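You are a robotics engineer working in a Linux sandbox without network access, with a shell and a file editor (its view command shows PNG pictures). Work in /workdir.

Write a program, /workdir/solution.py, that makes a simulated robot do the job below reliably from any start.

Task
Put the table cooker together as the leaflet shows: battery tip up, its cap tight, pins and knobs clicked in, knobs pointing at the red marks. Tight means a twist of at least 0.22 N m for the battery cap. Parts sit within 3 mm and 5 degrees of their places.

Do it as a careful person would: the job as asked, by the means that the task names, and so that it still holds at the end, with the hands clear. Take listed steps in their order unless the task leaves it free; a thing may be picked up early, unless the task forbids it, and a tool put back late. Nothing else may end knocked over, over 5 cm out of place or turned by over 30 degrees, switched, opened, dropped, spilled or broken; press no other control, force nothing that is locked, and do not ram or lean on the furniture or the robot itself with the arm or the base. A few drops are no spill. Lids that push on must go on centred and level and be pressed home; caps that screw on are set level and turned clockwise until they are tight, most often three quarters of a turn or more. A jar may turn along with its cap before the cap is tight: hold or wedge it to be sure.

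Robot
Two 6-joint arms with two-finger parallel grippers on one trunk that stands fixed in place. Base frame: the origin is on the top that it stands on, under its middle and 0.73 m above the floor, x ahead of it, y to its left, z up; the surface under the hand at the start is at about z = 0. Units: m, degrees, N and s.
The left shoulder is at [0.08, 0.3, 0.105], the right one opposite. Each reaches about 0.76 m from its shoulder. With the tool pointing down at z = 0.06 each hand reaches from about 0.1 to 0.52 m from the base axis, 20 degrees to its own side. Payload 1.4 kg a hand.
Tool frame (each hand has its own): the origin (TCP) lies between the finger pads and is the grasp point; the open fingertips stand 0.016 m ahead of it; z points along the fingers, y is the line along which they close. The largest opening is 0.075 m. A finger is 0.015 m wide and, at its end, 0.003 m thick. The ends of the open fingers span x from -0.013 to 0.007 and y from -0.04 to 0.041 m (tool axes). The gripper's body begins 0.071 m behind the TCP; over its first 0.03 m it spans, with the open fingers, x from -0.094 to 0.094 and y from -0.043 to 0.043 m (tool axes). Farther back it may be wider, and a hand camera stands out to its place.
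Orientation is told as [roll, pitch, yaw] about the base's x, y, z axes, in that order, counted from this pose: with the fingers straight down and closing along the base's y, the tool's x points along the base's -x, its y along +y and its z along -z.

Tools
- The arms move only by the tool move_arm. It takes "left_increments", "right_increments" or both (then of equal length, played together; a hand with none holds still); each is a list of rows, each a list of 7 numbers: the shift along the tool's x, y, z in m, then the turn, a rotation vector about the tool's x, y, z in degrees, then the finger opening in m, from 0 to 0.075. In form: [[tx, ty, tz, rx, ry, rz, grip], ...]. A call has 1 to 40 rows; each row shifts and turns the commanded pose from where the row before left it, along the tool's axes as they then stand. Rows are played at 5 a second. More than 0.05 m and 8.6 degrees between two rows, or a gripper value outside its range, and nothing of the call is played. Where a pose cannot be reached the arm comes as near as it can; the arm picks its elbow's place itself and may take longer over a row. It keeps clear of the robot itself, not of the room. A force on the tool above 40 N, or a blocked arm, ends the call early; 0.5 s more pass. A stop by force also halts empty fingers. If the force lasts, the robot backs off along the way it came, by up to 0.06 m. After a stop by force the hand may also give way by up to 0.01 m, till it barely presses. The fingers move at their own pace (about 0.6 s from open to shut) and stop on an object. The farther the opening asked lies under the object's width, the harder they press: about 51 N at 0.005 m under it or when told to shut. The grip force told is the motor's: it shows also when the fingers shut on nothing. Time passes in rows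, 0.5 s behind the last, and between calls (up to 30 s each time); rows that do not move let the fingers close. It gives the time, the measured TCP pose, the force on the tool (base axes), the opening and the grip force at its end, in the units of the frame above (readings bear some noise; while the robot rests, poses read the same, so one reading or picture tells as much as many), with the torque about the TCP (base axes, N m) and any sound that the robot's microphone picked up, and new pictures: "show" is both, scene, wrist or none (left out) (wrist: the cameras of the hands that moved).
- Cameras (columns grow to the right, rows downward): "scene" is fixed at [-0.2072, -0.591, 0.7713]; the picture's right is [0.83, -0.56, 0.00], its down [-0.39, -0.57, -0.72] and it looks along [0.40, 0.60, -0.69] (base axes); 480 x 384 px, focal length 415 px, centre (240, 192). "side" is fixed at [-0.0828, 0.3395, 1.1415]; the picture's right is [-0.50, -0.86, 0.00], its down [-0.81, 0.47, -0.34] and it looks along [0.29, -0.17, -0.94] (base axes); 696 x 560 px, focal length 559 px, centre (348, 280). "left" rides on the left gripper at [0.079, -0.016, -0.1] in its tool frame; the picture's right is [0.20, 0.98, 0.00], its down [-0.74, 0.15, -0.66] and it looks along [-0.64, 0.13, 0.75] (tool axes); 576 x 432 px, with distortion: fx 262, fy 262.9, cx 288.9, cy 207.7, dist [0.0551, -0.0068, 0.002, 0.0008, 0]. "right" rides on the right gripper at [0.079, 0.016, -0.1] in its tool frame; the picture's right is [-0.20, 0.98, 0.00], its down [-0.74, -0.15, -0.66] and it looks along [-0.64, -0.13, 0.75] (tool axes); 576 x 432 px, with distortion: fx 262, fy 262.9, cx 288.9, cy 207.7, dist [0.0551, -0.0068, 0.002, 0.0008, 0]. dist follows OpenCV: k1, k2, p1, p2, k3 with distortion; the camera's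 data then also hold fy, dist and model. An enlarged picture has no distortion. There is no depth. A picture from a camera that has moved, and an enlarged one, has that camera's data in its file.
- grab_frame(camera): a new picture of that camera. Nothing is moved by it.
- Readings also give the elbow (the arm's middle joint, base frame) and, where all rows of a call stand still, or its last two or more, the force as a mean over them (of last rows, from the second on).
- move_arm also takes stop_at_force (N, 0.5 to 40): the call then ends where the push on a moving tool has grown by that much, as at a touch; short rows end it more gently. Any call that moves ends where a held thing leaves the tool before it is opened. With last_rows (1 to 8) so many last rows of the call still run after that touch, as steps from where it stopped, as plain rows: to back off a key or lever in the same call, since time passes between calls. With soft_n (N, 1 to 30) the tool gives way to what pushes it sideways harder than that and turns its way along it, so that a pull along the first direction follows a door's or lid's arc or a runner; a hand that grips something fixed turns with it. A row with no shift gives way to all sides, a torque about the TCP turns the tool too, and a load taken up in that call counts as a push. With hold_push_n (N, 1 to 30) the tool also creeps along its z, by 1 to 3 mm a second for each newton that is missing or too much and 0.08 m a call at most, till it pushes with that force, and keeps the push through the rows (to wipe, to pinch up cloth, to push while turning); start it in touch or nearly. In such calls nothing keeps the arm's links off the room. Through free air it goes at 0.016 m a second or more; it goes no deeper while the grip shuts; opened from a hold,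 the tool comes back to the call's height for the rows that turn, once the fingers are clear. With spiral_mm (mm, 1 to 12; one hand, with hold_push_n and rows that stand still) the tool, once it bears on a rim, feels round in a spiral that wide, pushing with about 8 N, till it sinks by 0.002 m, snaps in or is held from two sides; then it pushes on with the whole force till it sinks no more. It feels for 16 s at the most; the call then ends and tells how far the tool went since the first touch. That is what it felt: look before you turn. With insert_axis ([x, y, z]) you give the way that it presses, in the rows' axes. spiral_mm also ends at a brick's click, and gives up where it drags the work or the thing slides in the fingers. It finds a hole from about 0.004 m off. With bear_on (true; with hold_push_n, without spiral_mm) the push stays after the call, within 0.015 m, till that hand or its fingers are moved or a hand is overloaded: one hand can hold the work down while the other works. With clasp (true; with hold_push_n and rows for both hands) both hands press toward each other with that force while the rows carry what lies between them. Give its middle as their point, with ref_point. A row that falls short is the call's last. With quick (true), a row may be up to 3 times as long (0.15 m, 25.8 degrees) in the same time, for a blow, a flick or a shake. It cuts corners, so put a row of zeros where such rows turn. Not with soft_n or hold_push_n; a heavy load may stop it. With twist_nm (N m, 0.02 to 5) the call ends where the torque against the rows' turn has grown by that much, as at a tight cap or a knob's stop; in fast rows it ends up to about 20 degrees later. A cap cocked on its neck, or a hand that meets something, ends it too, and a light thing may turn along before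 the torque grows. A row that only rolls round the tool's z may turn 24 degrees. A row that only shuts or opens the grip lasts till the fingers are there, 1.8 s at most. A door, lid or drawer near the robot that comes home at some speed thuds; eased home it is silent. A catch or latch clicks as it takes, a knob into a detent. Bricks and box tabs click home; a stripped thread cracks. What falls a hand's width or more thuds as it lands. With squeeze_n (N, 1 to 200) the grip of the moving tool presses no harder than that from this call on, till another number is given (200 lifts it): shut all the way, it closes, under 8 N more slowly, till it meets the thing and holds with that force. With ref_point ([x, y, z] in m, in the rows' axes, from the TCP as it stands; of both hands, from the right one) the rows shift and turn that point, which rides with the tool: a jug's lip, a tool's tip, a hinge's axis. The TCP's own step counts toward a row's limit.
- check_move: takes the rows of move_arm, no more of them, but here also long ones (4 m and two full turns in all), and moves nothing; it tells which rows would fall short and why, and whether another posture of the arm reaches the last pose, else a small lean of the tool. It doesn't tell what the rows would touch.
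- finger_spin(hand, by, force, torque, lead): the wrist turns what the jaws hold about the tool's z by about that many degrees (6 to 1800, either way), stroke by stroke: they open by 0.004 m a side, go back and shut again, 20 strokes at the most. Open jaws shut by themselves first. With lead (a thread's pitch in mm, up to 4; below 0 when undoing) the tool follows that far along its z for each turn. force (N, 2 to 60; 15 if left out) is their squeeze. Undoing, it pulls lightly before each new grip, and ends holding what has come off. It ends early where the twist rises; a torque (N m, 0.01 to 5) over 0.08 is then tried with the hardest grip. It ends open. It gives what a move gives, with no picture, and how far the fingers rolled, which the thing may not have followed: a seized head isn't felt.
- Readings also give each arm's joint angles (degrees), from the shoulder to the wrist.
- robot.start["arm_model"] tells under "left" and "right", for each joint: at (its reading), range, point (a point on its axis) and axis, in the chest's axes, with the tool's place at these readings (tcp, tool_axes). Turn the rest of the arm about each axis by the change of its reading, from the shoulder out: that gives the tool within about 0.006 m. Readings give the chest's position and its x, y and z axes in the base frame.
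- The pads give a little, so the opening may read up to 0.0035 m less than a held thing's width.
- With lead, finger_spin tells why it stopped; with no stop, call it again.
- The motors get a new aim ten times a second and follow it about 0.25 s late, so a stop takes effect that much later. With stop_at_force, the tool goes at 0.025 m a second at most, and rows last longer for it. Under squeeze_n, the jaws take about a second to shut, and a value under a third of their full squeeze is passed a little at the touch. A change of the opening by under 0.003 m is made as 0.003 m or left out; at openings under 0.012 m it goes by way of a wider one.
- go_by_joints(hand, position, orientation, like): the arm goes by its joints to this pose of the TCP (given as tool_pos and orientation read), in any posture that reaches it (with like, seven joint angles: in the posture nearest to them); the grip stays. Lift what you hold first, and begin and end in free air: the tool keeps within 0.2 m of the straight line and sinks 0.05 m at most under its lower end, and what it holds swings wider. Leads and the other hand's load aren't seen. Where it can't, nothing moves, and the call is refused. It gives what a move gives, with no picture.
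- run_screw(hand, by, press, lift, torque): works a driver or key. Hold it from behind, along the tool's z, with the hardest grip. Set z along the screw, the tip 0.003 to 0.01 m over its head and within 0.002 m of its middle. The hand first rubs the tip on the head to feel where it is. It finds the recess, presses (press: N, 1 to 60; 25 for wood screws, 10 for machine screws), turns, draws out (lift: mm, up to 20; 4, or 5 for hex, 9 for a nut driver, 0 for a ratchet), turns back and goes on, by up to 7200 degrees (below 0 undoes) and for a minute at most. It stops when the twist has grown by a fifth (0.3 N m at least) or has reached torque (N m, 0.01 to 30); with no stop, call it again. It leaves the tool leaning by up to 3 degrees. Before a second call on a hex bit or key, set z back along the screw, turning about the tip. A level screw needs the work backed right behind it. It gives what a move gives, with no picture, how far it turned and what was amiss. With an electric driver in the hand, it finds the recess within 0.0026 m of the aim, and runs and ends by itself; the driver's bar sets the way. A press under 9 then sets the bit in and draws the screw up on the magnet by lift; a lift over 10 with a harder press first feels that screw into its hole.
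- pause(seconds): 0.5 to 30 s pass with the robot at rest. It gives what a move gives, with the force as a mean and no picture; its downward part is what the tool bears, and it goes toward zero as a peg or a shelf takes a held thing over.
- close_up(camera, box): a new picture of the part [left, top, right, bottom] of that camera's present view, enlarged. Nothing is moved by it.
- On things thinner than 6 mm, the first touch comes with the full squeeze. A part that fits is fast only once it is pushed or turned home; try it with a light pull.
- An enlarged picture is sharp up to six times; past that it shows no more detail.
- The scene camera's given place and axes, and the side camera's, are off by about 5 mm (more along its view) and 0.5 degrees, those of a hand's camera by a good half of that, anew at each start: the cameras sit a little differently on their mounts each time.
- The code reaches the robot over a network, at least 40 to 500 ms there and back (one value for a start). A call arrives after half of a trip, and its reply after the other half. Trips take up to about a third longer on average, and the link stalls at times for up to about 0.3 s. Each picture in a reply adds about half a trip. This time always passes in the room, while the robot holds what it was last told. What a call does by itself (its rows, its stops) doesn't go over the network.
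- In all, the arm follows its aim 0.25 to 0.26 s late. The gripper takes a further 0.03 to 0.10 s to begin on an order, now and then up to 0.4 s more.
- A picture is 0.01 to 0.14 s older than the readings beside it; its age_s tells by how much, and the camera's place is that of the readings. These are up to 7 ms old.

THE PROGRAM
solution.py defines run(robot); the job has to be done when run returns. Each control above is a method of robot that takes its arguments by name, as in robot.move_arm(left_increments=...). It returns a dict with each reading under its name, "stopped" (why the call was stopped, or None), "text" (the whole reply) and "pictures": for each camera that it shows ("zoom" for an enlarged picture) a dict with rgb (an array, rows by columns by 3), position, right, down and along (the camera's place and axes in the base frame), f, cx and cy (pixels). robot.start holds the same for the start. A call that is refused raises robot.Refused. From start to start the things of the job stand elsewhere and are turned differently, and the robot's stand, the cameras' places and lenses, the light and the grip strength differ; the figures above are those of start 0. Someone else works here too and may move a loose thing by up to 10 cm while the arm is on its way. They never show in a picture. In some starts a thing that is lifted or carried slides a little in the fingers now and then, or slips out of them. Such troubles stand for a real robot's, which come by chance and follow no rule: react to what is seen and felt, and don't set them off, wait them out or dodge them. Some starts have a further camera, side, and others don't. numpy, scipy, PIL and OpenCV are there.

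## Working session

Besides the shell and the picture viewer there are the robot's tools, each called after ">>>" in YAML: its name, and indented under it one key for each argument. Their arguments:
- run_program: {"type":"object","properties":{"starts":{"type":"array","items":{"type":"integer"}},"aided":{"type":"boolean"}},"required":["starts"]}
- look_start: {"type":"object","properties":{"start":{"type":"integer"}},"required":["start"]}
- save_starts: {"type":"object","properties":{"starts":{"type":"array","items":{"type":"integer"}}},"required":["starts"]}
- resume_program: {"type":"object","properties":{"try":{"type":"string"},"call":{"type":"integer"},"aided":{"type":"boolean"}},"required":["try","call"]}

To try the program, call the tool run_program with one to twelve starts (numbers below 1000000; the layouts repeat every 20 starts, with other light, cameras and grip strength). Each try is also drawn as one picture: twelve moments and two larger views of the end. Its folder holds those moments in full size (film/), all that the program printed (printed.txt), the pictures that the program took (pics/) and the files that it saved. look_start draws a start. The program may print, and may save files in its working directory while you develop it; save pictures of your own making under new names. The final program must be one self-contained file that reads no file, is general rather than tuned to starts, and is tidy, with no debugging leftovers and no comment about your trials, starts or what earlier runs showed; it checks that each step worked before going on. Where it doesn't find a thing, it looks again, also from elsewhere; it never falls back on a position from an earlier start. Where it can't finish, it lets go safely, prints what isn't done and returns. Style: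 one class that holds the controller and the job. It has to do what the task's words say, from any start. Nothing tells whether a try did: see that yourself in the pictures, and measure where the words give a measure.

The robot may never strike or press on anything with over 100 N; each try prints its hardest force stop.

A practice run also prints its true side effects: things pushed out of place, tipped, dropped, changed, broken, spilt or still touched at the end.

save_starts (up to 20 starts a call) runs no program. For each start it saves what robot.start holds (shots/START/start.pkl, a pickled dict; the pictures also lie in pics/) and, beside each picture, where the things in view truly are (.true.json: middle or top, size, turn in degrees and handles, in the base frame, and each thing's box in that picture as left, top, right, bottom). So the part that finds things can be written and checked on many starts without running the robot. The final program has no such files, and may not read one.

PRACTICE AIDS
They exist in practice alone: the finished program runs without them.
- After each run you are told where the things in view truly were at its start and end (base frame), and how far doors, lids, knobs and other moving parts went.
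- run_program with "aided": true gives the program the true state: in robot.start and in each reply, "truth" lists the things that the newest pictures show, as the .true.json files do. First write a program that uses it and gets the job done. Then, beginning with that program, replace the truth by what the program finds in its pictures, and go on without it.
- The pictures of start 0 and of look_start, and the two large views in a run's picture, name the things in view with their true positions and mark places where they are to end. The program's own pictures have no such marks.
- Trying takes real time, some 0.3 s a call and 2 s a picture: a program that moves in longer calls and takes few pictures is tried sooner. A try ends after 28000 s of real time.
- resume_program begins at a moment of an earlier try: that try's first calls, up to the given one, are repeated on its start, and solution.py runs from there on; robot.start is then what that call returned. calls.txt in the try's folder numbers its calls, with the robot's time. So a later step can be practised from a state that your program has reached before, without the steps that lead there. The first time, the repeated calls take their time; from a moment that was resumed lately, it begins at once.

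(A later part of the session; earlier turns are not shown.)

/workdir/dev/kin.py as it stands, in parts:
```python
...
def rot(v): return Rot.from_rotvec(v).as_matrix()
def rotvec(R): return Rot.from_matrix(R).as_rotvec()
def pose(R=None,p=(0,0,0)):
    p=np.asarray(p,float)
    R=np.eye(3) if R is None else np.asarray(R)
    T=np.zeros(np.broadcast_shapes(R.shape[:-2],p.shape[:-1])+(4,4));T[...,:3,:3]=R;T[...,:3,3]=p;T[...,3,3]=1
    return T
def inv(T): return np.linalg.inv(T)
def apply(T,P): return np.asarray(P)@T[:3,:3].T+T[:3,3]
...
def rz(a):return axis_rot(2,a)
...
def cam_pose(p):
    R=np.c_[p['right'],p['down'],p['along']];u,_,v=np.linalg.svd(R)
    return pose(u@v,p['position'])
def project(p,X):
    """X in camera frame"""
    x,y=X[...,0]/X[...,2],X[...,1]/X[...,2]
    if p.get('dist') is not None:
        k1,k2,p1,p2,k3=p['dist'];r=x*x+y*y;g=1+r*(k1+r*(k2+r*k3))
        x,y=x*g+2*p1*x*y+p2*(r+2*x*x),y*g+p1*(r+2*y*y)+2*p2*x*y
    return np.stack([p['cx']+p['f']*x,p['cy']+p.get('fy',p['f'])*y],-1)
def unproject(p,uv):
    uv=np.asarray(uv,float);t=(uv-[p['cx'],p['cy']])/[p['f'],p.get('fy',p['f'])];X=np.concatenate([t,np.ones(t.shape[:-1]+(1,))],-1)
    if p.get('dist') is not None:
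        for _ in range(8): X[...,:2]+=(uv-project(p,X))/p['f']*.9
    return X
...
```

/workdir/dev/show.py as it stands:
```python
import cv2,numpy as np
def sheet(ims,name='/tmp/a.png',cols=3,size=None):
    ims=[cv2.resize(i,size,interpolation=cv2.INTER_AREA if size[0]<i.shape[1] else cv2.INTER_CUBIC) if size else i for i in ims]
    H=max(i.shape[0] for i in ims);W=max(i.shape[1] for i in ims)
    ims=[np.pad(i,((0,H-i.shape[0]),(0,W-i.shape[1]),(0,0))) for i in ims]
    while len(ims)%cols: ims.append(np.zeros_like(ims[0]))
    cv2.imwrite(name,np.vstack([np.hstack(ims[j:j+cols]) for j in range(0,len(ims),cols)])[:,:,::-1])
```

View /tmp/a.png

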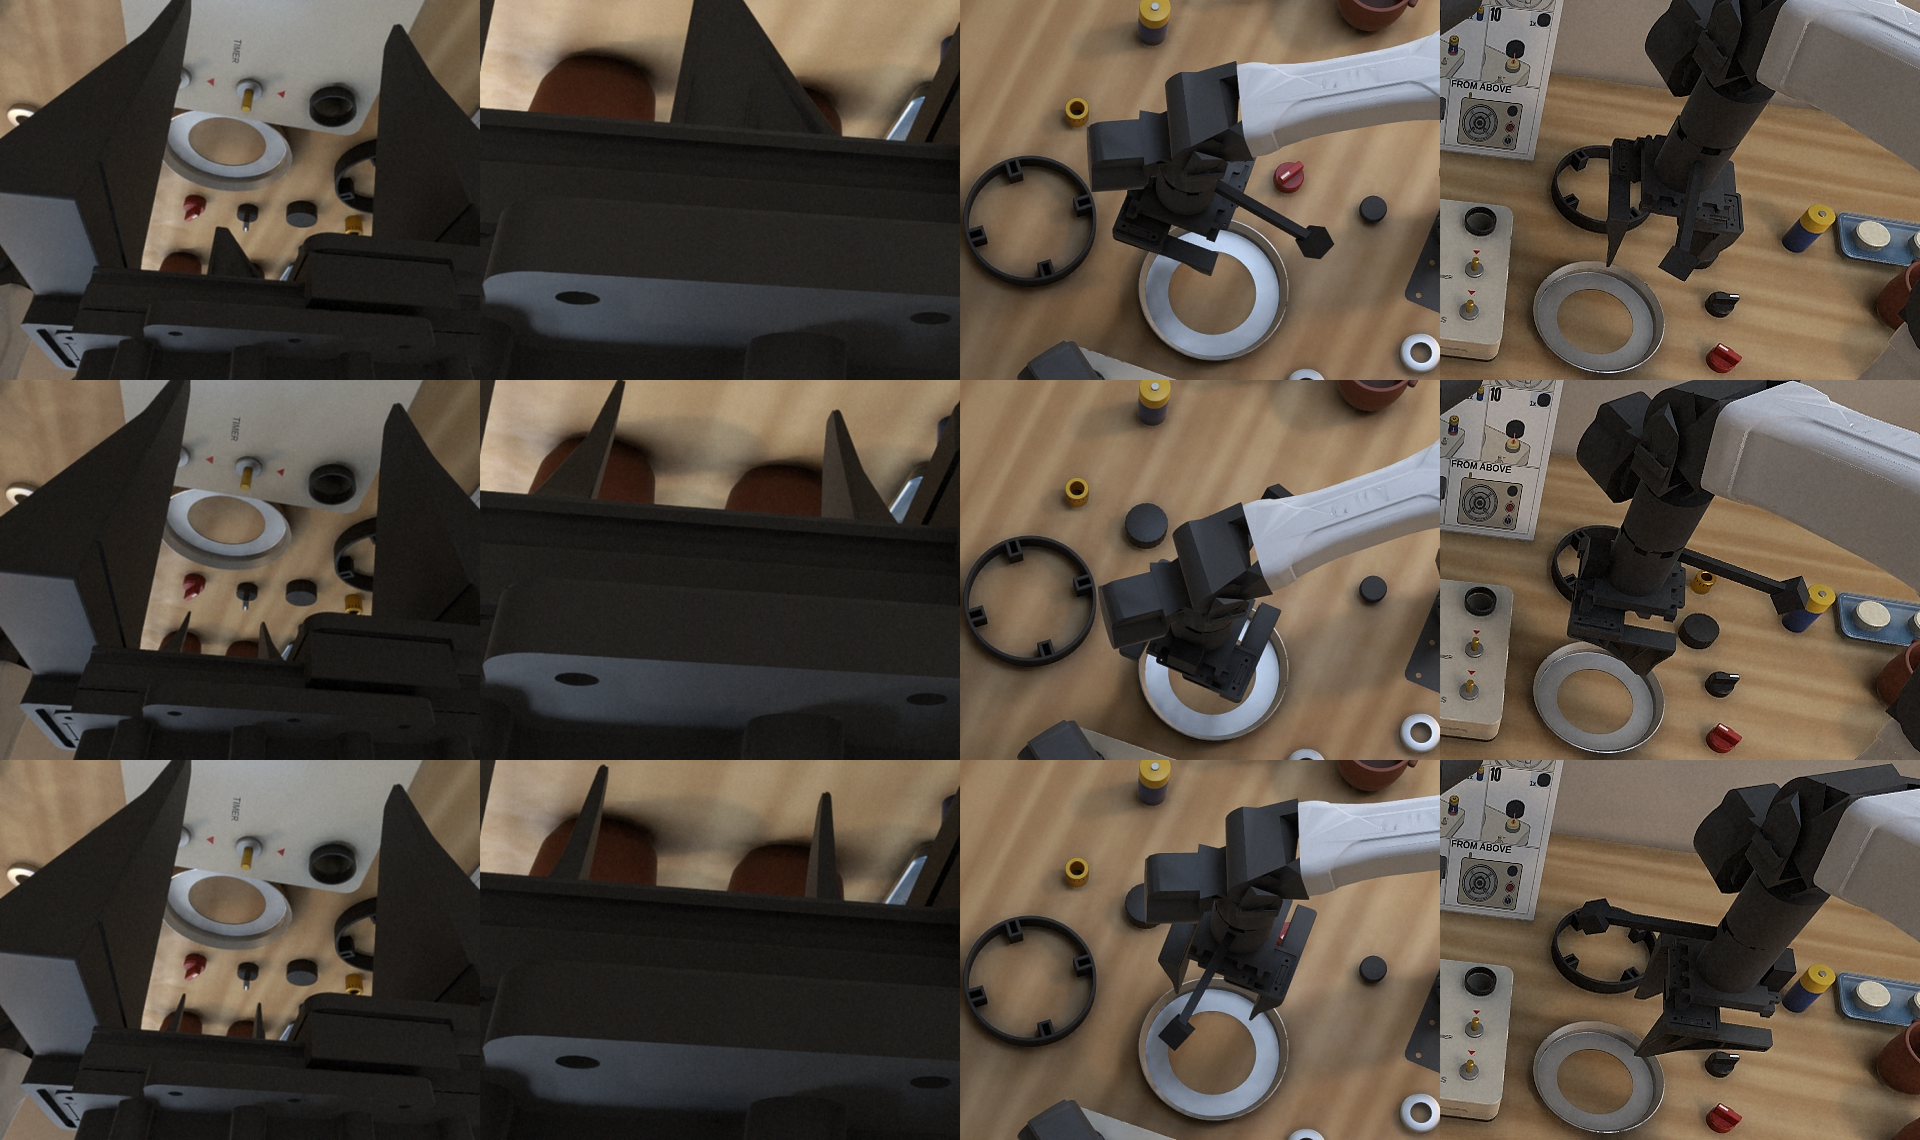

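```bash
cd /workdir/dev
cat > geo.py <<'E'
from kin import *
from scipy.spatial import ConvexHull
MM=1e-3
def turned(profile,at=(0,0),smooth=()):
    """Solid of revolution; profile in mm, (radius, height) counter-clockwise; smooth: vertices that show only as outline."""
    P=np.array(profile,float)*MM
    return dict(profile=P,at=np.array([*at,0.])*MM,sharp=[i not in smooth for i in range(len(P))])
def block(points,sharp=True):
    P=np.array(points,float)*MM;hull=ConvexHull(P);E=[]
    for i,(tri,nb) in enumerate(zip(hull.simplices,hull.neighbors)):
        for k in range(3):
            a,b=hull.equations[i,:3],hull.equations[nb[k],:3]
            if nb[k]>i and a@b<.9999: E.append([P[tri[k-1]],P[tri[k-2]],a,b])
    return dict(planes=np.unique(hull.equations.round(7),axis=0),edges=np.array(E),sharp=sharp,points=P)
def mark(points):
    P=np.array(points,float)*MM;up=np.tile([0,0,1.],(len(P),1))
    return dict(edges=np.stack([P,np.roll(P,1,0),up,up],1),sharp=None)
def outline(solids,eye,step):
    """points, tangents on the edges that may show from eye"""
    Ps,Ts,Is=[],[],[]
    for k,s in enumerate(solids):
        if 'profile' in s:
            V=s['profile'];c=eye-s['at'];D=np.roll(V,-1,0)-V;L=np.linalg.norm(D,axis=1);N=np.c_[D[:,1],-D[:,0]]/np.maximum(L,1e-9)[:,None]
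            for i,(r,z) in enumerate(V):
                if r>0:
                    n=max(int(2*np.pi*r/step),12);a=np.arange(n)*2*np.pi/n;U=np.c_[np.cos(a),np.sin(a),0*a]
                    f0,f1=[m[0]*(U@c-r)+m[1]*(c[2]-z)>0 for m in (N[i-1],N[i])]
                    U=U[(f0|f1) if s['sharp'][i] else (f0^f1)]
                    Ps.append(s['at']+U*r+[0,0,z]);Ts.append(U[:,[1,0,2]]*[-1,1,0]);Is.append(np.full(len(U),k*100+i))
                if abs(D[i,1])>1.2*MM and r+V[(i+1)%len(V),0]>0:
                    g=(r-N[i,1]*(c[2]-z)/N[i,0])/np.hypot(*c[:2])
                    if abs(g)<1:
                        n=int(L[i]/step)+1;t=(np.arange(n)+.5)/n
                        for a in np.arctan2(c[1],c[0])+np.array([1,-1])*np.arccos(g):
                            B=np.array([[np.cos(a),np.sin(a),0],[0,0,1]])
                            Ps.append(s['at']+(V[i]+t[:,None]*D[i])@B);Ts.append(np.tile(D[i]@B/L[i],(n,1)));Is.append(np.full(n,k*100+50+i))
        else:
            E=s['edges'];f0,f1=[((eye-E[:,0])*E[:,j]).sum(1)>0 for j in (2,3)]
            crease=s['sharp'] is None or s['sharp'] and (E[:,2]*E[:,3]).sum(1)<.9
            for i in np.flatnonzero((f0^f1)|(f0&crease)):
                a,b=E[i,:2];L=np.linalg.norm(b-a);n=int(L/step+.5)
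                Ps.append(a+((np.arange(n)+.5)/max(n,1))[:,None]*(b-a));Ts.append(np.tile((b-a)/L,(n,1)));Is.append(np.full(n,k*100+i%100))
    return np.vstack(Ps),np.vstack(Ts),np.concatenate(Is)
def cast(solids,O,D,near=0.,far=1.):
    """first hit of rays O+t D in (near, far): t and index of the solid"""
    D=np.asarray(D);O=np.broadcast_to(O,D.shape);best=np.full(len(D),np.inf);who=np.full(len(D),-1)
    near=np.broadcast_to(near,len(D))[:,None]
    with np.errstate(all='ignore'):
      for k,s in enumerate(solids):
        if 'profile' in s:
            V=s['profile'];d=np.roll(V,-1,0)-V;o=O-s['at'];flat=abs(d[:,1])<1e-7
            A=(D[:,:2]**2).sum(1)[:,None];B=(o[:,:2]*D[:,:2]).sum(1)[:,None];C=(o[:,:2]**2).sum(1)[:,None];oz,dz=o[:,2:],D[:,2:]
            t=(V[flat,1]-oz)/dz;u=(np.sqrt(A*t*t+2*B*t+C)-V[flat,0])/d[flat,0];hits=[np.where((u>=0)&(u<=1),t,np.inf)]
            v,e=V[~flat],d[~flat];m=e[:,0]/e[:,1];r0=v[:,0]+m*(oz-v[:,1]);r1=m*dz
            a,b,c=A-r1*r1,B-r0*r1,C-r0*r0;root=np.sqrt(b*b-a*c)
            for t in ((-b-root)/a,(-b+root)/a):
                u=(oz+t*dz-v[:,1])/e[:,1];hits.append(np.where((u>=0)&(u<=1)&(root>1e-7),t,np.inf))
            t=np.hstack(hits);t=np.where((t>near)&(t<far),t,np.inf).min(1)
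        elif 'planes' in s:
            n=D@s['planes'][:,:3].T;t=-(O@s['planes'][:,:3].T+s['planes'][:,3])/n
            t0=np.maximum(np.where(n<0,t,-np.inf).max(1),near[:,0]);t1=np.where(n>=0,t,np.inf).min(1)
            t=np.where((t0<t1-1e-5)&(t0<far),t0,np.inf)
        else: continue
        who[t<best]=k;best=np.minimum(best,t)
    return best,who
def visible(solids,P,eye):
    D=eye-P;return np.isinf(cast(solids,P,D,.25*MM/np.linalg.norm(D,axis=1))[0])
def nudge(T,d): return T@pose(rot(d[3:]),d[:3])
def offset(A,B):
    D=inv(A)@B;return np.concatenate([D[...,:3,3],rotvec(D[...,:3,:3])],-1)
def edges_in(pic,solids,T,others=(),px=5,margin=4):
    """T: object in camera frame. others: (solids, pose in camera frame)."""
    eye=inv(T)[:3,3];step=px*max(np.linalg.norm(eye-solids[0].get('at',0)),.05)/pic['f']
    P,t,I=outline(solids,eye,step);X=apply(T,P);uv=project(pic,X);H,W=pic['rgb'].shape[:2]
    k=(X[:,2]>.02)&(uv>margin).all(1)&(uv<[W-margin,H-margin]).all(1)&(np.hypot(X[:,0],X[:,1])<1.6*X[:,2])
    P,t,I=P[k],t[k],I[k];k=visible(solids,P,eye)
    for S,U in others:
        U=inv(U);k&=visible(S,apply(U@T,P),U[:3,3])
    return P[k],t[k],I[k]
def linear(pic,T,P,t):
    X=apply(T,P);uv=project(pic,X);e=1e-5
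    G=np.stack([(project(pic,X+e*T[:3,k])-uv)/e for k in range(3)],-1)
    d=np.einsum('nij,nj->ni',G,t);n=np.c_[-d[:,1],d[:,0]]/np.linalg.norm(d,axis=1)[:,None]
    g=np.einsum('ni,nij->nj',n,G)
    return uv,n,np.c_[g,np.cross(P,g)]
def tones(pic):
    if 'tones' not in pic: pic['tones']=np.log(pic['rgb'].astype(np.float32)+20)
    return pic['tones']
def profiles(pic,uv,n,reach,blur):
    """edge strength along the normals"""
    d=np.arange(-reach-3,reach+4,dtype=np.float32);out=0
    img=tones(pic) if blur<.3 else pic.setdefault(('blur',blur),cv2.GaussianBlur(tones(pic),(0,0),blur))
    for a in (-1.5,0,1.5):
        Q=((uv+a*n[:,::-1]*[1,-1])[:,None]+d[:,None]*n[:,None]).astype(np.float32)-.5
        out=out+cv2.remap(img,Q[...,0],Q[...,1],cv2.INTER_LINEAR,borderMode=cv2.BORDER_REPLICATE)/3
    return d[1:-1],np.linalg.norm(out[:,2:]-out[:,:-2],axis=2)/2
def peaks(d,S):
    a,b,c=S[:,:-2],S[:,1:-1],S[:,2:];top=(b>a)&(b>=c)
    return d[1:-1]+np.where(top,.5*(a-c)/np.minimum(a-2*b+c,-1e-9),0),np.where(top,b*b/(b*b+.025**2),0)
def fit(pic,solids,T,sigma,others=(),widths=(8,5,3,2,1.2,.8),prior=None,px=5):
    prior=T if prior is None else prior;L0=np.diag(1/np.asarray(sigma)**2)
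    for w in widths:
        P,t,I=edges_in(pic,solids,T,others,px)
        if len(P)<12: return None
        uv,n,J=linear(pic,T,P,t);pos,st=peaks(*profiles(pic,uv,n,int(3*w+2),.7 if w<3 else 1.4))
        d=np.zeros(6);d0=offset(prior,T)
        for _ in range(6):
            k=st*np.exp(-.5*((pos-(J@d)[:,None])/w)**2);m=(k*pos).sum(1)/(k.sum(1)+1e-12);c=k.sum(1)/(k.sum(1)+.25)
            H=(J.T*c)@J/(w*w*4);d=np.linalg.solve(H+L0,(J.T*c)@m/(w*w*4)-L0@d0)
        T=nudge(T,d)
    return dict(T=T,H=H,score=k.max(1).mean(),P=P,t=t,I=I,res=m-J@d,c=c,J=J,m=m,n=len(P))
def slide(pic,solids,T,reach,others=(),cell=3,best=1):
    """coarse search over picture shifts; returns poses"""
    P,t,I=edges_in(pic,solids,T,others,px=2*cell,margin=-reach//2)
    if len(P)<12: return []
    uv,n,J=linear(pic,T,P,t);img=cv2.resize(cv2.GaussianBlur(tones(pic),(0,0),cell*.6),None,fx=1/cell,fy=1/cell,interpolation=cv2.INTER_AREA)
    gx,gy=cv2.Sobel(img,-1,1,0)/8,cv2.Sobel(img,-1,0,1)/8;m=(gx*gx+gy*gy).sum(2)+.02**2
    R=int(reach/cell)+1;pad=2*R+2;F=[np.pad(x/m,pad) for x in ((gx*gx-gy*gy).sum(2),2*(gx*gy).sum(2),(gx*gx+gy*gy).sum(2))]
    S=np.zeros((2*R+1,2*R+1),np.float32)
    for (u,v),(a,b) in zip((uv/cell).astype(int)+pad,n):
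        w=np.s_[v-R:v+R+1,u-R:u+R+1];S+=F[0][w]*(a*a-b*b)+F[1][w]*(2*a*b)+.3*F[2][w]
    S/=len(P);top=(S==cv2.dilate(S,np.ones((5,5))));out=[]
    c=apply(T,P.mean(0));a=unproject(pic,project(pic,c))
    for v,u in sorted(np.argwhere(top),key=lambda i:-S[tuple(i)])[:best]:
        b=unproject(pic,project(pic,c)+cell*np.array([u-R,v-R]));out.append((S[v,u],a,b))
    return out
def swing(a,b):
    w=np.cross(a,b)/np.linalg.norm(a)/np.linalg.norm(b);return pose(rot(w))
def draw(pic,solids,T,others=(),scale=2,im=None,col=(0,255,0),px=6):
    if im is None: im=cv2.resize(pic['rgb'],None,fx=scale,fy=scale,interpolation=cv2.INTER_CUBIC)
    P,t,I=edges_in(pic,solids,T,others,px=px)
    for u,v in project(pic,apply(T,P))*scale-.5: cv2.circle(im,(int(u*16),int(v*16)),10,col,-1,cv2.LINE_AA,4)
    return im
E
python3 - <<'E'
from geo import *
import json
p={k:np.array(v) for k,v in json.load(open('../runs/002_start3/pics/008_zoom.json')).items()}
C=cam_pose(p)
def back(u,v,z):
    d=C[:3,:3]@unproject(p,[(u-720)/1.5,v/1.5]);return C[:3,3]+d*(z-C[2,3])/d[2]
o=back(991,207,.087);R=rz(np.radians(4))
for n,a in dict(plate=(996,240,.06),copper=(928,264,.069),white=(1038,277,.069),neck=(1295,152,.068),timer=(1283,257,.08),tb=(1280,282,.06),gas=(1270,364,.08),gb=(1267,386,.06),TL=(850,68,.056),TR=(1380,126,.056),BR=(1345,473,.056),BL=(760,397,.056),t1=(1285,239,.056),t2=(1273,341,.056)).items():
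    print(n,(R.T@(back(*a)-o)*1000).round(1))
print(o,R.T@(np.array([.298,.128,.087])-o))
E
```

```text
plate [  1.4   0.6 -27. ]
copper [-22.4  27.4 -18. ]
white [-22.9 -24.2 -18. ]
neck [  65.2 -135.   -19. ]
timer [  -5.1 -134.6   -7. ]
tb [  -4.9 -134.8  -27. ]
gas [ -62.1 -134.1   -7. ]
gb [ -61.5 -134.2  -27. ]
TL [ 99.3  93.7 -31. ]
TR [  96.9 -175.6  -31. ]
BR [ -98.7 -172.5  -31. ]
BL [-94.5  92.  -31. ]
t1 [  22.6 -135.   -31. ]
t2 [ -34.9 -134.7  -31. ]
[0.28590971 0.16529881 0.087     ] [ 9.45900536e-03 -3.80513244e-02  2.77555756e-17]
```

```bash
cd /workdir/dev; cat > shape.py <<'E'
from geo import *
from scipy.spatial import cKDTree
def shape_fit(make,th,views,free,widths=(4,3,2,1.5,1.2,1,1),sig=1.,verbose=True,px=4):
    """views: dict(pic,T,sigma,prior,others)"""
    th=dict(th);th0=dict(th)
    for w in widths:
        S=make(th);Sp=[make({**th,k:th[k]+1e-4}) for k in free]
        A=np.eye(len(free))/sig**2;b=-np.array([th[k]-th0[k] for k in free])/sig**2;sc=[]
        for v in views:
            f=fit(v['pic'],S,v['T'],v['sigma'],v.get('others',()),widths=(w,),prior=v.get('prior'),px=px)
            if f is None: continue
            T0=v['T'];v['T']=f['T'];v['fit']=f;sc.append(f['score'])
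            eye=inv(T0)[:3,3];step=px*max(np.linalg.norm(eye-S[0].get('at',0)),.05)/v['pic']['f']
            G=[]
            for Sk in Sp:
                Q=outline(Sk,eye,step)[0];dist,j=cKDTree(Q).query(f['P']);dP=(Q[j]-f['P'])/1e-4;dP[dist>2e-6]=0
                G.append((f['J'][:,:3]*dP).sum(1))
            G=np.array(G).T;c=f['c']/(4*w*w);J=f['J']
            Hpp=(J.T*c)@J+np.diag(1/np.asarray(v['sigma'])**2);Hps=(J.T*c)@G
            A+=(G.T*c)@G-Hps.T@np.linalg.solve(Hpp,Hps);b+=(G.T*c)@f['res']
        d=np.linalg.solve(A,b)*1.3
        for k,x in zip(free,d): th[k]+=x
        if verbose: print(w,'score',np.round(np.mean(sc),3),np.round(np.min(sc),3),'step',np.abs(d).max().round(3))
    sd=np.sqrt(np.diag(np.linalg.inv(A)))
    print(', '.join(f'{k}={th[k]:.2f}' for k in th));print('sd',dict(zip(free,sd.round(2).tolist())))
    return th
def tube(r0,r1,z0,z1,co=0,ci=0,cb=0,cbi=0):
    """profile: outer chamfer top co, inner top ci, outer bottom cb, inner bottom cbi"""
    P=[(r0,z0+cbi),(r0+cbi,z0)] if cbi else [(r0,z0)]
    P+=[(r1-cb,z0),(r1,z0+cb)] if cb else [(r1,z0)]
    P+=[(r1,z1-co),(r1-co,z1)] if co else [(r1,z1)]
    P+=[(r0+ci,z1),(r0,z1-ci)] if ci else [(r0,z1)]
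    return P
def rrect(x0,x1,y0,y1,r,z,n=5):
    return [(x+r*np.cos(a),y+r*np.sin(a),z) for k,(x,y) in enumerate(((x1-r,y1-r),(x0+r,y1-r),(x0+r,y0+r),(x1-r,y0+r))) for a in np.linspace(k,k+1,n)*np.pi/2]
E
cat > m_cooker.py <<'E'
from shape import *
th=dict(top=56,x0=-100,x1=100,y0=-175,y1=95,rc=14,bev=1.2,pr=44,ph=4,pc=1,sr=6.8,sh=31,sc=1,
  cx=-22.5,cy=27,wx=-22.5,wy=-25,kr=7,ki=3.2,kh=13,kc=.7,kci=.7,nx=65,ny=-135,nr=20,ni=17.5,nh=12,nc=.6,tx=-5,ty=-135,gx=-62,gy=-135,br=11.5,bh=4,bc=1,ar=4,ah=24,ac=.8,m0=24,m1=31,mw=5)
def cooker(t):
    g=type('t',(),t);z=g.top
    S=[turned(tube(0,g.pr,z,z+g.ph,g.pc)),turned(tube(0,g.sr,z+g.ph,z+g.sh,g.sc))]
    S+=[turned(tube(g.ki,g.kr,z+g.ph,z+g.kh,g.kc,g.kci),at) for at in((g.cx,g.cy),(g.wx,g.wy))]
    S+=[turned(tube(g.ni,g.nr,z,z+g.nh,g.nc),(g.nx,g.ny))]
    for x,y in((g.tx,g.ty),(g.gx,g.gy)):
        S+=[turned(tube(0,g.br,z,z+g.bh,g.bc),(x,y)),turned(tube(0,g.ar,z+g.bh,z+g.ah,g.ac),(x,y)),mark([(x+g.m0,y,z),(x+g.m1,y-g.mw,z),(x+g.m1,y+g.mw,z)])]
    b=g.bev
    S+=[block(rrect(g.x0,g.x1,g.y0,g.y1,g.rc,z-b)+rrect(g.x0+b,g.x1-b,g.y0+b,g.y1-b,g.rc-b,z)+rrect(g.x0,g.x1,g.y0,g.y1,g.rc,8))]
    return S
E
python3 - <<'E'
from m_cooker import *;from show import *;import pickle
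L=pickle.load(open('../runs/003_start16/log.pkl','rb'))
S=cooker(th)
W=pose(rz(np.radians(1)),[.372,.34,0])@pose(p=[-.011,.04,0])
ims=[];V=[]
for i in range(0,48,2):
    p=L[i]['pic'];T=inv(cam_pose(p))@W
    best=None
    for s,a,b in slide(p,S,T,45,best=3):
        f=fit(p,S,swing(a,b)@T,[.02]*3+[.1]*3,widths=(6,4,3,2,1.5),px=3)
        if best is None or f['score']>best['score']: best=f
    f2=fit(L[i+1]['pic'],S,best['T'],[.02]*3+[.1]*3,widths=(4,3,2,1.5))
    print(i,round(best['score'],2),round(f2['score'],2),np.degrees(offset(T,f2['T'])[3:]).round(1))
    V.append(dict(pic=L[i+1]['pic'],T=f2['T'],sigma=[.02]*3+[.1]*3,l=L[i+1]))
    if i in(0,2,4,14): ims.append(draw(L[i+1]['pic'],S,f2['T'],scale=1.6))
sheet(ims,cols=2);pickle.dump(V,open('/tmp/V.pkl','wb'))
E
```

```text
0 0.71 0.62 [-0.2  1.5  2.2]
2 0.68 0.56 [-2.4  1.5  0.9]
4 0.66 0.58 [-0.8  2.9  2.2]
6 0.73 0.65 [-1.5  2.9  1.1]
8 0.77 0.7 [-2.8 -0.3 -1.3]
10 0.64 0.58 [ 1.5 -0.9  2.5]
12 0.74 0.57 [-3.1  3.7  0.2]
14 0.78 0.64 [-3.2  1.7  0.8]
16 0.65 0.57 [-2.2  3.5  2.2]
18 0.76 0.66 [-0.5  2.9  0.7]
20 0.78 0.63 [-3.1  1.7  1.4]
22 0.7 0.66 [-3.   2.3  1.5]
24 0.8 0.7 [-4.7  1.9 -0.1]
26 0.65 0.6 [-3.   2.1  2. ]
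28 0.73 0.63 [-1.3  4.   1.5]
30 0.66 0.61 [-1.3  2.6  1.1]
32 0.72 0.61 [-0.   2.7  1.7]
34 0.73 0.65 [-2.7  2.8  1.8]
36 0.77 0.66 [-4.4  1.4  1.6]
38 0.71 0.59 [-2.4  2.4  0.8]
40 0.74 0.66 [-1.1  3.   1.1]
42 0.76 0.62 [-3.6  1.5  0.5]
44 0.71 0.57 [-2.6 -0.4  0.5]
46 0.77 0.65 [-0.9  2.8  0.8]
```

View /tmp/a.png

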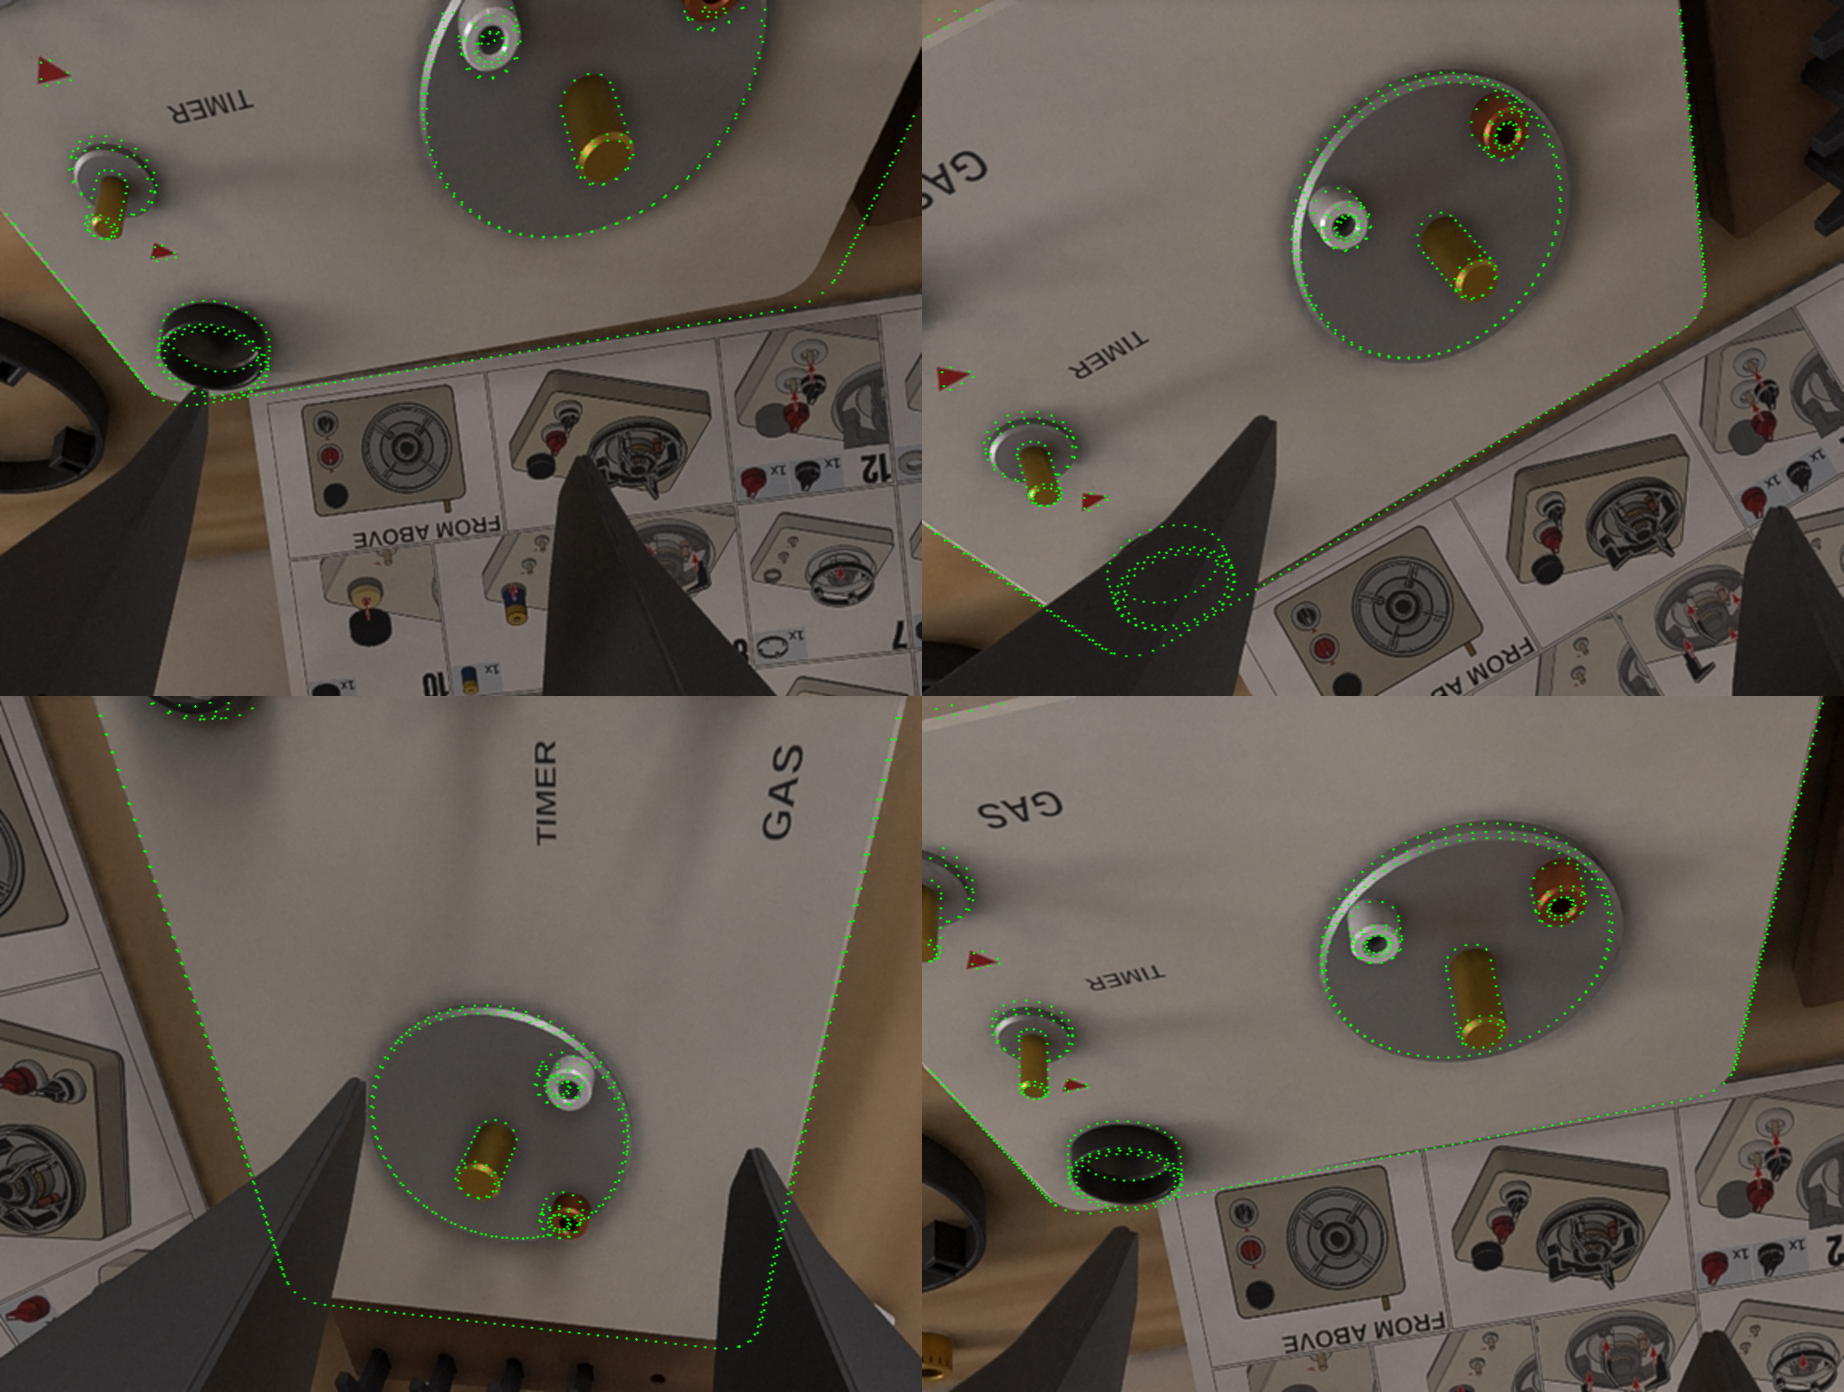

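```bash
cd /workdir/dev; python3 - <<'E'
from m_cooker import *;from show import *;import pickle,time
V=pickle.load(open('/tmp/V.pkl','rb'))
mk=lambda t:cooker({**t,'y1':t['y0']+270})
free=[k for k in th if k not in('top','y1','ty','bev','pc','sc','kc','kci','nc','bc','ac')]
t0=time.time()
t=shape_fit(mk,th,V,free,widths=(5,5,4,4,3,3,2.5,2,2,1.5,1.5,1.2),sig=2,px=4)
print(time.time()-t0)
t['y1']=t['y0']+270
pickle.dump((t,V),open('/tmp/V2.pkl','wb'))
print([round(v['fit']['score'],2) for v in V])
E
```

```text
5 score 0.816 0.71 step 2.809
5 score 0.843 0.731 step 0.925
4 score 0.824 0.713 step 0.385
4 score 0.828 0.715 step 0.271
3 score 0.794 0.678 step 0.424
3 score 0.803 0.689 step 0.29
2.5 score 0.836 0.733 step 0.338
2 score 0.81 0.717 step 0.4
2 score 0.817 0.705 step 0.282
1.5 score 0.771 0.646 step 0.297
1.5 score 0.776 0.669 step 0.135
1.2 score 0.733 0.603 step 0.211
top=56.00, x0=-99.03, x1=99.96, y0=-176.68, y1=95.00, rc=13.77, bev=1.20, pr=45.34, ph=5.27, pc=1.00, sr=6.65, sh=30.98, sc=1.00, cx=-25.73, cy=25.89, wx=-25.80, wy=-25.67, kr=6.89, ki=2.72, kh=15.07, kc=0.70, kci=0.70, nx=65.77, ny=-136.02, nr=18.84, ni=18.22, nh=10.35, nc=0.60, tx=-3.94, ty=-135.00, gx=-61.50, gy=-135.75, br=10.99, bh=4.39, bc=1.00, ar=3.73, ah=22.34, ac=0.80, m0=23.68, m1=29.14, mw=4.58
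sd {'x0': 0.07, 'x1': 0.11, 'y0': 0.08, 'rc': 0.38, 'pr': 0.03, 'ph': 0.06, 'sr': 0.04, 'sh': 0.1, 'cx': 0.07, 'cy': 0.06, 'wx': 0.06, 'wy': 0.06, 'kr': 0.03, 'ki': 0.04, 'kh': 0.08, 'nx': 0.13, 'ny': 0.08, 'nr': 0.05, 'ni': 0.06, 'nh': 0.09, 'tx': 0.1, 'gx': 0.1, 'gy': 0.08, 'br': 0.04, 'bh': 0.1, 'ar': 0.04, 'ah': 0.12, 'm0': 0.4, 'm1': 0.16, 'mw': 0.32}
31.035309076309204
[np.float64(0.64), np.float64(0.66), np.float64(0.7), np.float64(0.7), np.float64(0.8), np.float64(0.6), np.float64(0.74), np.float64(0.76), np.float64(0.72), np.float64(0.77), np.float64(0.78), np.float64(0.76), np.float64(0.8), np.float64(0.68), np.float64(0.78), np.float64(0.79), np.float64(0.75), np.float64(0.74), np.float64(0.78), np.float64(0.74), np.float64(0.76), np.float64(0.74), np.float64(0.63), np.float64(0.77)]
```

```bash
cd /workdir/dev; python3 - <<'E'
s=open('geo.py').read()
a=s.index('def fit(');b=s.index('def slide(')
s=s[:a]+'''def rivals(uv,n,I,px):
    """offsets along each normal of the other model edges that run alongside"""
    j=cKDTree(uv).query(uv,min(16,len(uv)))[1];D=uv[j]-uv[:,None];o=(D*n[:,None]).sum(2)
    along=abs(D[...,0]*n[:,None,1]-D[...,1]*n[:,None,0])
    ok=(I[j]!=I[:,None])&(abs((n[j]*n[:,None]).sum(2))>.9)&(along<.6*px)
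    o=np.where(ok,o,1e3);return np.take_along_axis(o,np.argsort(abs(o),1)[:,:3],1)
def fit(pic,solids,T,sigma,others=(),widths=(8,5,3,2,1.2,.8),prior=None,px=5):
    prior=T if prior is None else prior;L0=np.diag(1/np.asarray(sigma)**2)
    for w in widths:
        P,t,I=edges_in(pic,solids,T,others,px)
        if len(P)<12: return None
        uv,n,J=linear(pic,T,P,t);pos,st=peaks(*profiles(pic,uv,n,int(3*w+2),.7 if w<3 else 1.2))
        j=np.argsort(-st*np.exp(-.12*(pos/w)**2),1)[:,:4];pos,st=np.take_along_axis(pos,j,1),np.take_along_axis(st,j,1)
        o=rivals(uv,n,I,px);d=np.zeros(6);d0=offset(prior,T)
        for _ in range(8):
            e=pos-(J@d)[:,None];own=np.exp(-.5*(e/w)**2)
            k=st*own/(own+np.exp(-.5*((e[...,None]-o[:,None])/w)**2).sum(2)+.3)
            c=k.sum(1)+1e-12;m=(k*pos).sum(1)/c;c=np.minimum(c,.8)
            H=(J.T*c)@J/(w*w*2);d=np.linalg.solve(H+L0,(J.T*c)@m/(w*w*2)-L0@d0)
        T=nudge(T,d)
    return dict(T=T,H=H,score=(st*own).max(1).mean(),P=P,t=t,I=I,res=m-J@d,c=c,J=J,m=m,n=len(P))
'''+s[b:]
s=s.replace('import ConvexHull','import ConvexHull,cKDTree')
open('geo.py','w').write(s)
s=open('shape.py').read().replace("(4*w*w)","(2*w*w)");open('shape.py','w').write(s)
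E
python3 - <<'E'
from m_cooker import *;from show import *;import pickle,time
t,V=pickle.load(open('/tmp/V2.pkl','rb'))
t.update(nr=19.5,ni=17,ty=-135.7,ki=3)
L=pickle.load(open('../runs/004_start2/log.pkl','rb'))
W=pose(rz(np.radians(0)),[.336,.315,0])@pose(p=[-.011,.04,0]);S=cooker(t)
for l in L[10:]:
    p=l['pic'];T=inv(cam_pose(p))@W;best=None
    for s,a,b in slide(p,S,T,160,best=3,cell=5):
        f=fit(p,S,swing(a,b)@T,[.01]*3+[.05]*3,widths=(12,8,6,4,3,2),px=6)
        if f and(best is None or f['score']>best['score']): best=f
    print(best['score']);V.append(dict(pic=p,T=best['T'],sigma=[.02]*3+[.1]*3,l=l))
mk=lambda t:cooker({**t,'y1':t['y0']+270})
free=[k for k in th if k not in('top','y1','bev','pc','sc','kc','kci','nc','bc','ac')]
t=shape_fit(mk,t,V,free,widths=(3,2,2,1.5,1.5),sig=2,px=4)
free=[k for k in th if k not in('top','y1')]
t=shape_fit(mk,t,V,free,widths=(1.5,1.2,1.2,1,1,.8,.8,.8),sig=1,px=4)
t['y1']=t['y0']+270;S=cooker(t)
pickle.dump((t,V),open('/tmp/V3.pkl','wb'))
print([round(float(v['fit']['score']),2) for v in V])
sheet([draw(V[i]['pic'],S,V[i]['T'],scale=1.4) for i in (0,25,27,29,5,22)],cols=3)
E
```

```text
0.6900544602028883
0.7588127925850506
0.7964970632912648
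0.815563406900305
0.7073994399785215
0.7696154878337718
0.7327364837633322
0.7401588672064074
3 score 0.803 0.699 step 0.731
2 score 0.796 0.645 step 0.328
2 score 0.802 0.661 step 0.102
1.5 score 0.764 0.598 step 0.202
1.5 score 0.777 0.604 step 0.097
top=56.00, x0=-99.36, x1=100.37, y0=-176.54, y1=93.32, rc=13.44, bev=1.20, pr=45.66, ph=5.21, pc=1.00, sr=6.72, sh=30.90, sc=1.00, cx=-25.84, cy=25.81, wx=-25.81, wy=-25.88, kr=6.90, ki=2.85, kh=15.08, kc=0.70, kci=0.70, nx=66.69, ny=-136.87, nr=19.42, ni=17.09, nh=9.71, nc=0.60, tx=-3.49, ty=-136.62, gx=-61.47, gy=-136.71, br=11.07, bh=4.17, bc=1.00, ar=3.89, ah=22.04, ac=0.80, m0=23.26, m1=29.12, mw=4.61
sd {'x0': 0.06, 'x1': 0.1, 'y0': 0.06, 'rc': 0.2, 'pr': 0.03, 'ph': 0.06, 'sr': 0.03, 'sh': 0.09, 'cx': 0.06, 'cy': 0.05, 'wx': 0.06, 'wy': 0.05, 'kr': 0.02, 'ki': 0.04, 'kh': 0.08, 'nx': 0.1, 'ny': 0.07, 'nr': 0.03, 'ni': 0.03, 'nh': 0.07, 'tx': 0.08, 'ty': 0.06, 'gx': 0.08, 'gy': 0.07, 'br': 0.02, 'bh': 0.06, 'ar': 0.02, 'ah': 0.09, 'm0': 0.16, 'm1': 0.08, 'mw': 0.12}
1.5 score 0.78 0.606 step 0.576
1.2 score 0.771 0.563 step 0.18
1.2 score 0.778 0.574 step 0.047
1 score 0.752 0.523 step 0.096
1 score 0.754 0.521 step 0.078
0.8 score 0.718 0.464 step 0.137
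0.8 score 0.72 0.471 step 0.067
0.8 score 0.72 0.472 step 0.035
top=56.00, x0=-99.89, x1=99.87, y0=-176.75, y1=93.32, rc=13.63, bev=1.50, pr=45.95, ph=5.01, pc=1.59, sr=6.80, sh=30.72, sc=1.17, cx=-25.95, cy=25.90, wx=-25.91, wy=-25.92, kr=6.93, ki=3.03, kh=14.98, kc=0.83, kci=0.88, nx=66.22, ny=-136.89, nr=19.43, ni=17.10, nh=9.25, nc=0.44, tx=-3.90, ty=-136.81, gx=-61.84, gy=-136.87, br=11.02, bh=3.95, bc=1.05, ar=3.88, ah=21.81, ac=0.76, m0=23.13, m1=29.09, mw=4.81
sd {'x0': 0.04, 'x1': 0.06, 'y0': 0.04, 'rc': 0.11, 'bev': 0.02, 'pr': 0.02, 'ph': 0.03, 'pc': 0.01, 'sr': 0.02, 'sh': 0.05, 'sc': 0.04, 'cx': 0.03, 'cy': 0.03, 'wx': 0.03, 'wy': 0.03, 'kr': 0.02, 'ki': 0.02, 'kh': 0.04, 'kc': 0.03, 'kci': 0.03, 'nx': 0.06, 'ny': 0.04, 'nr': 0.02, 'ni': 0.02, 'nh': 0.04, 'nc': 0.02, 'tx': 0.05, 'ty': 0.04, 'gx': 0.05, 'gy': 0.04, 'br': 0.01, 'bh': 0.04, 'bc': 0.02, 'ar': 0.01, 'ah': 0.05, 'ac': 0.03, 'm0': 0.08, 'm1': 0.04, 'mw': 0.07}
[0.47, 0.66, 0.67, 0.67, 0.8, 0.48, 0.74, 0.73, 0.71, 0.79, 0.76, 0.68, 0.81, 0.7, 0.74, 0.83, 0.79, 0.65, 0.7, 0.74, 0.72, 0.76, 0.64, 0.77, 0.49, 0.71, 0.78, 0.79, 0.83, 0.84, 0.81, 0.79]
```

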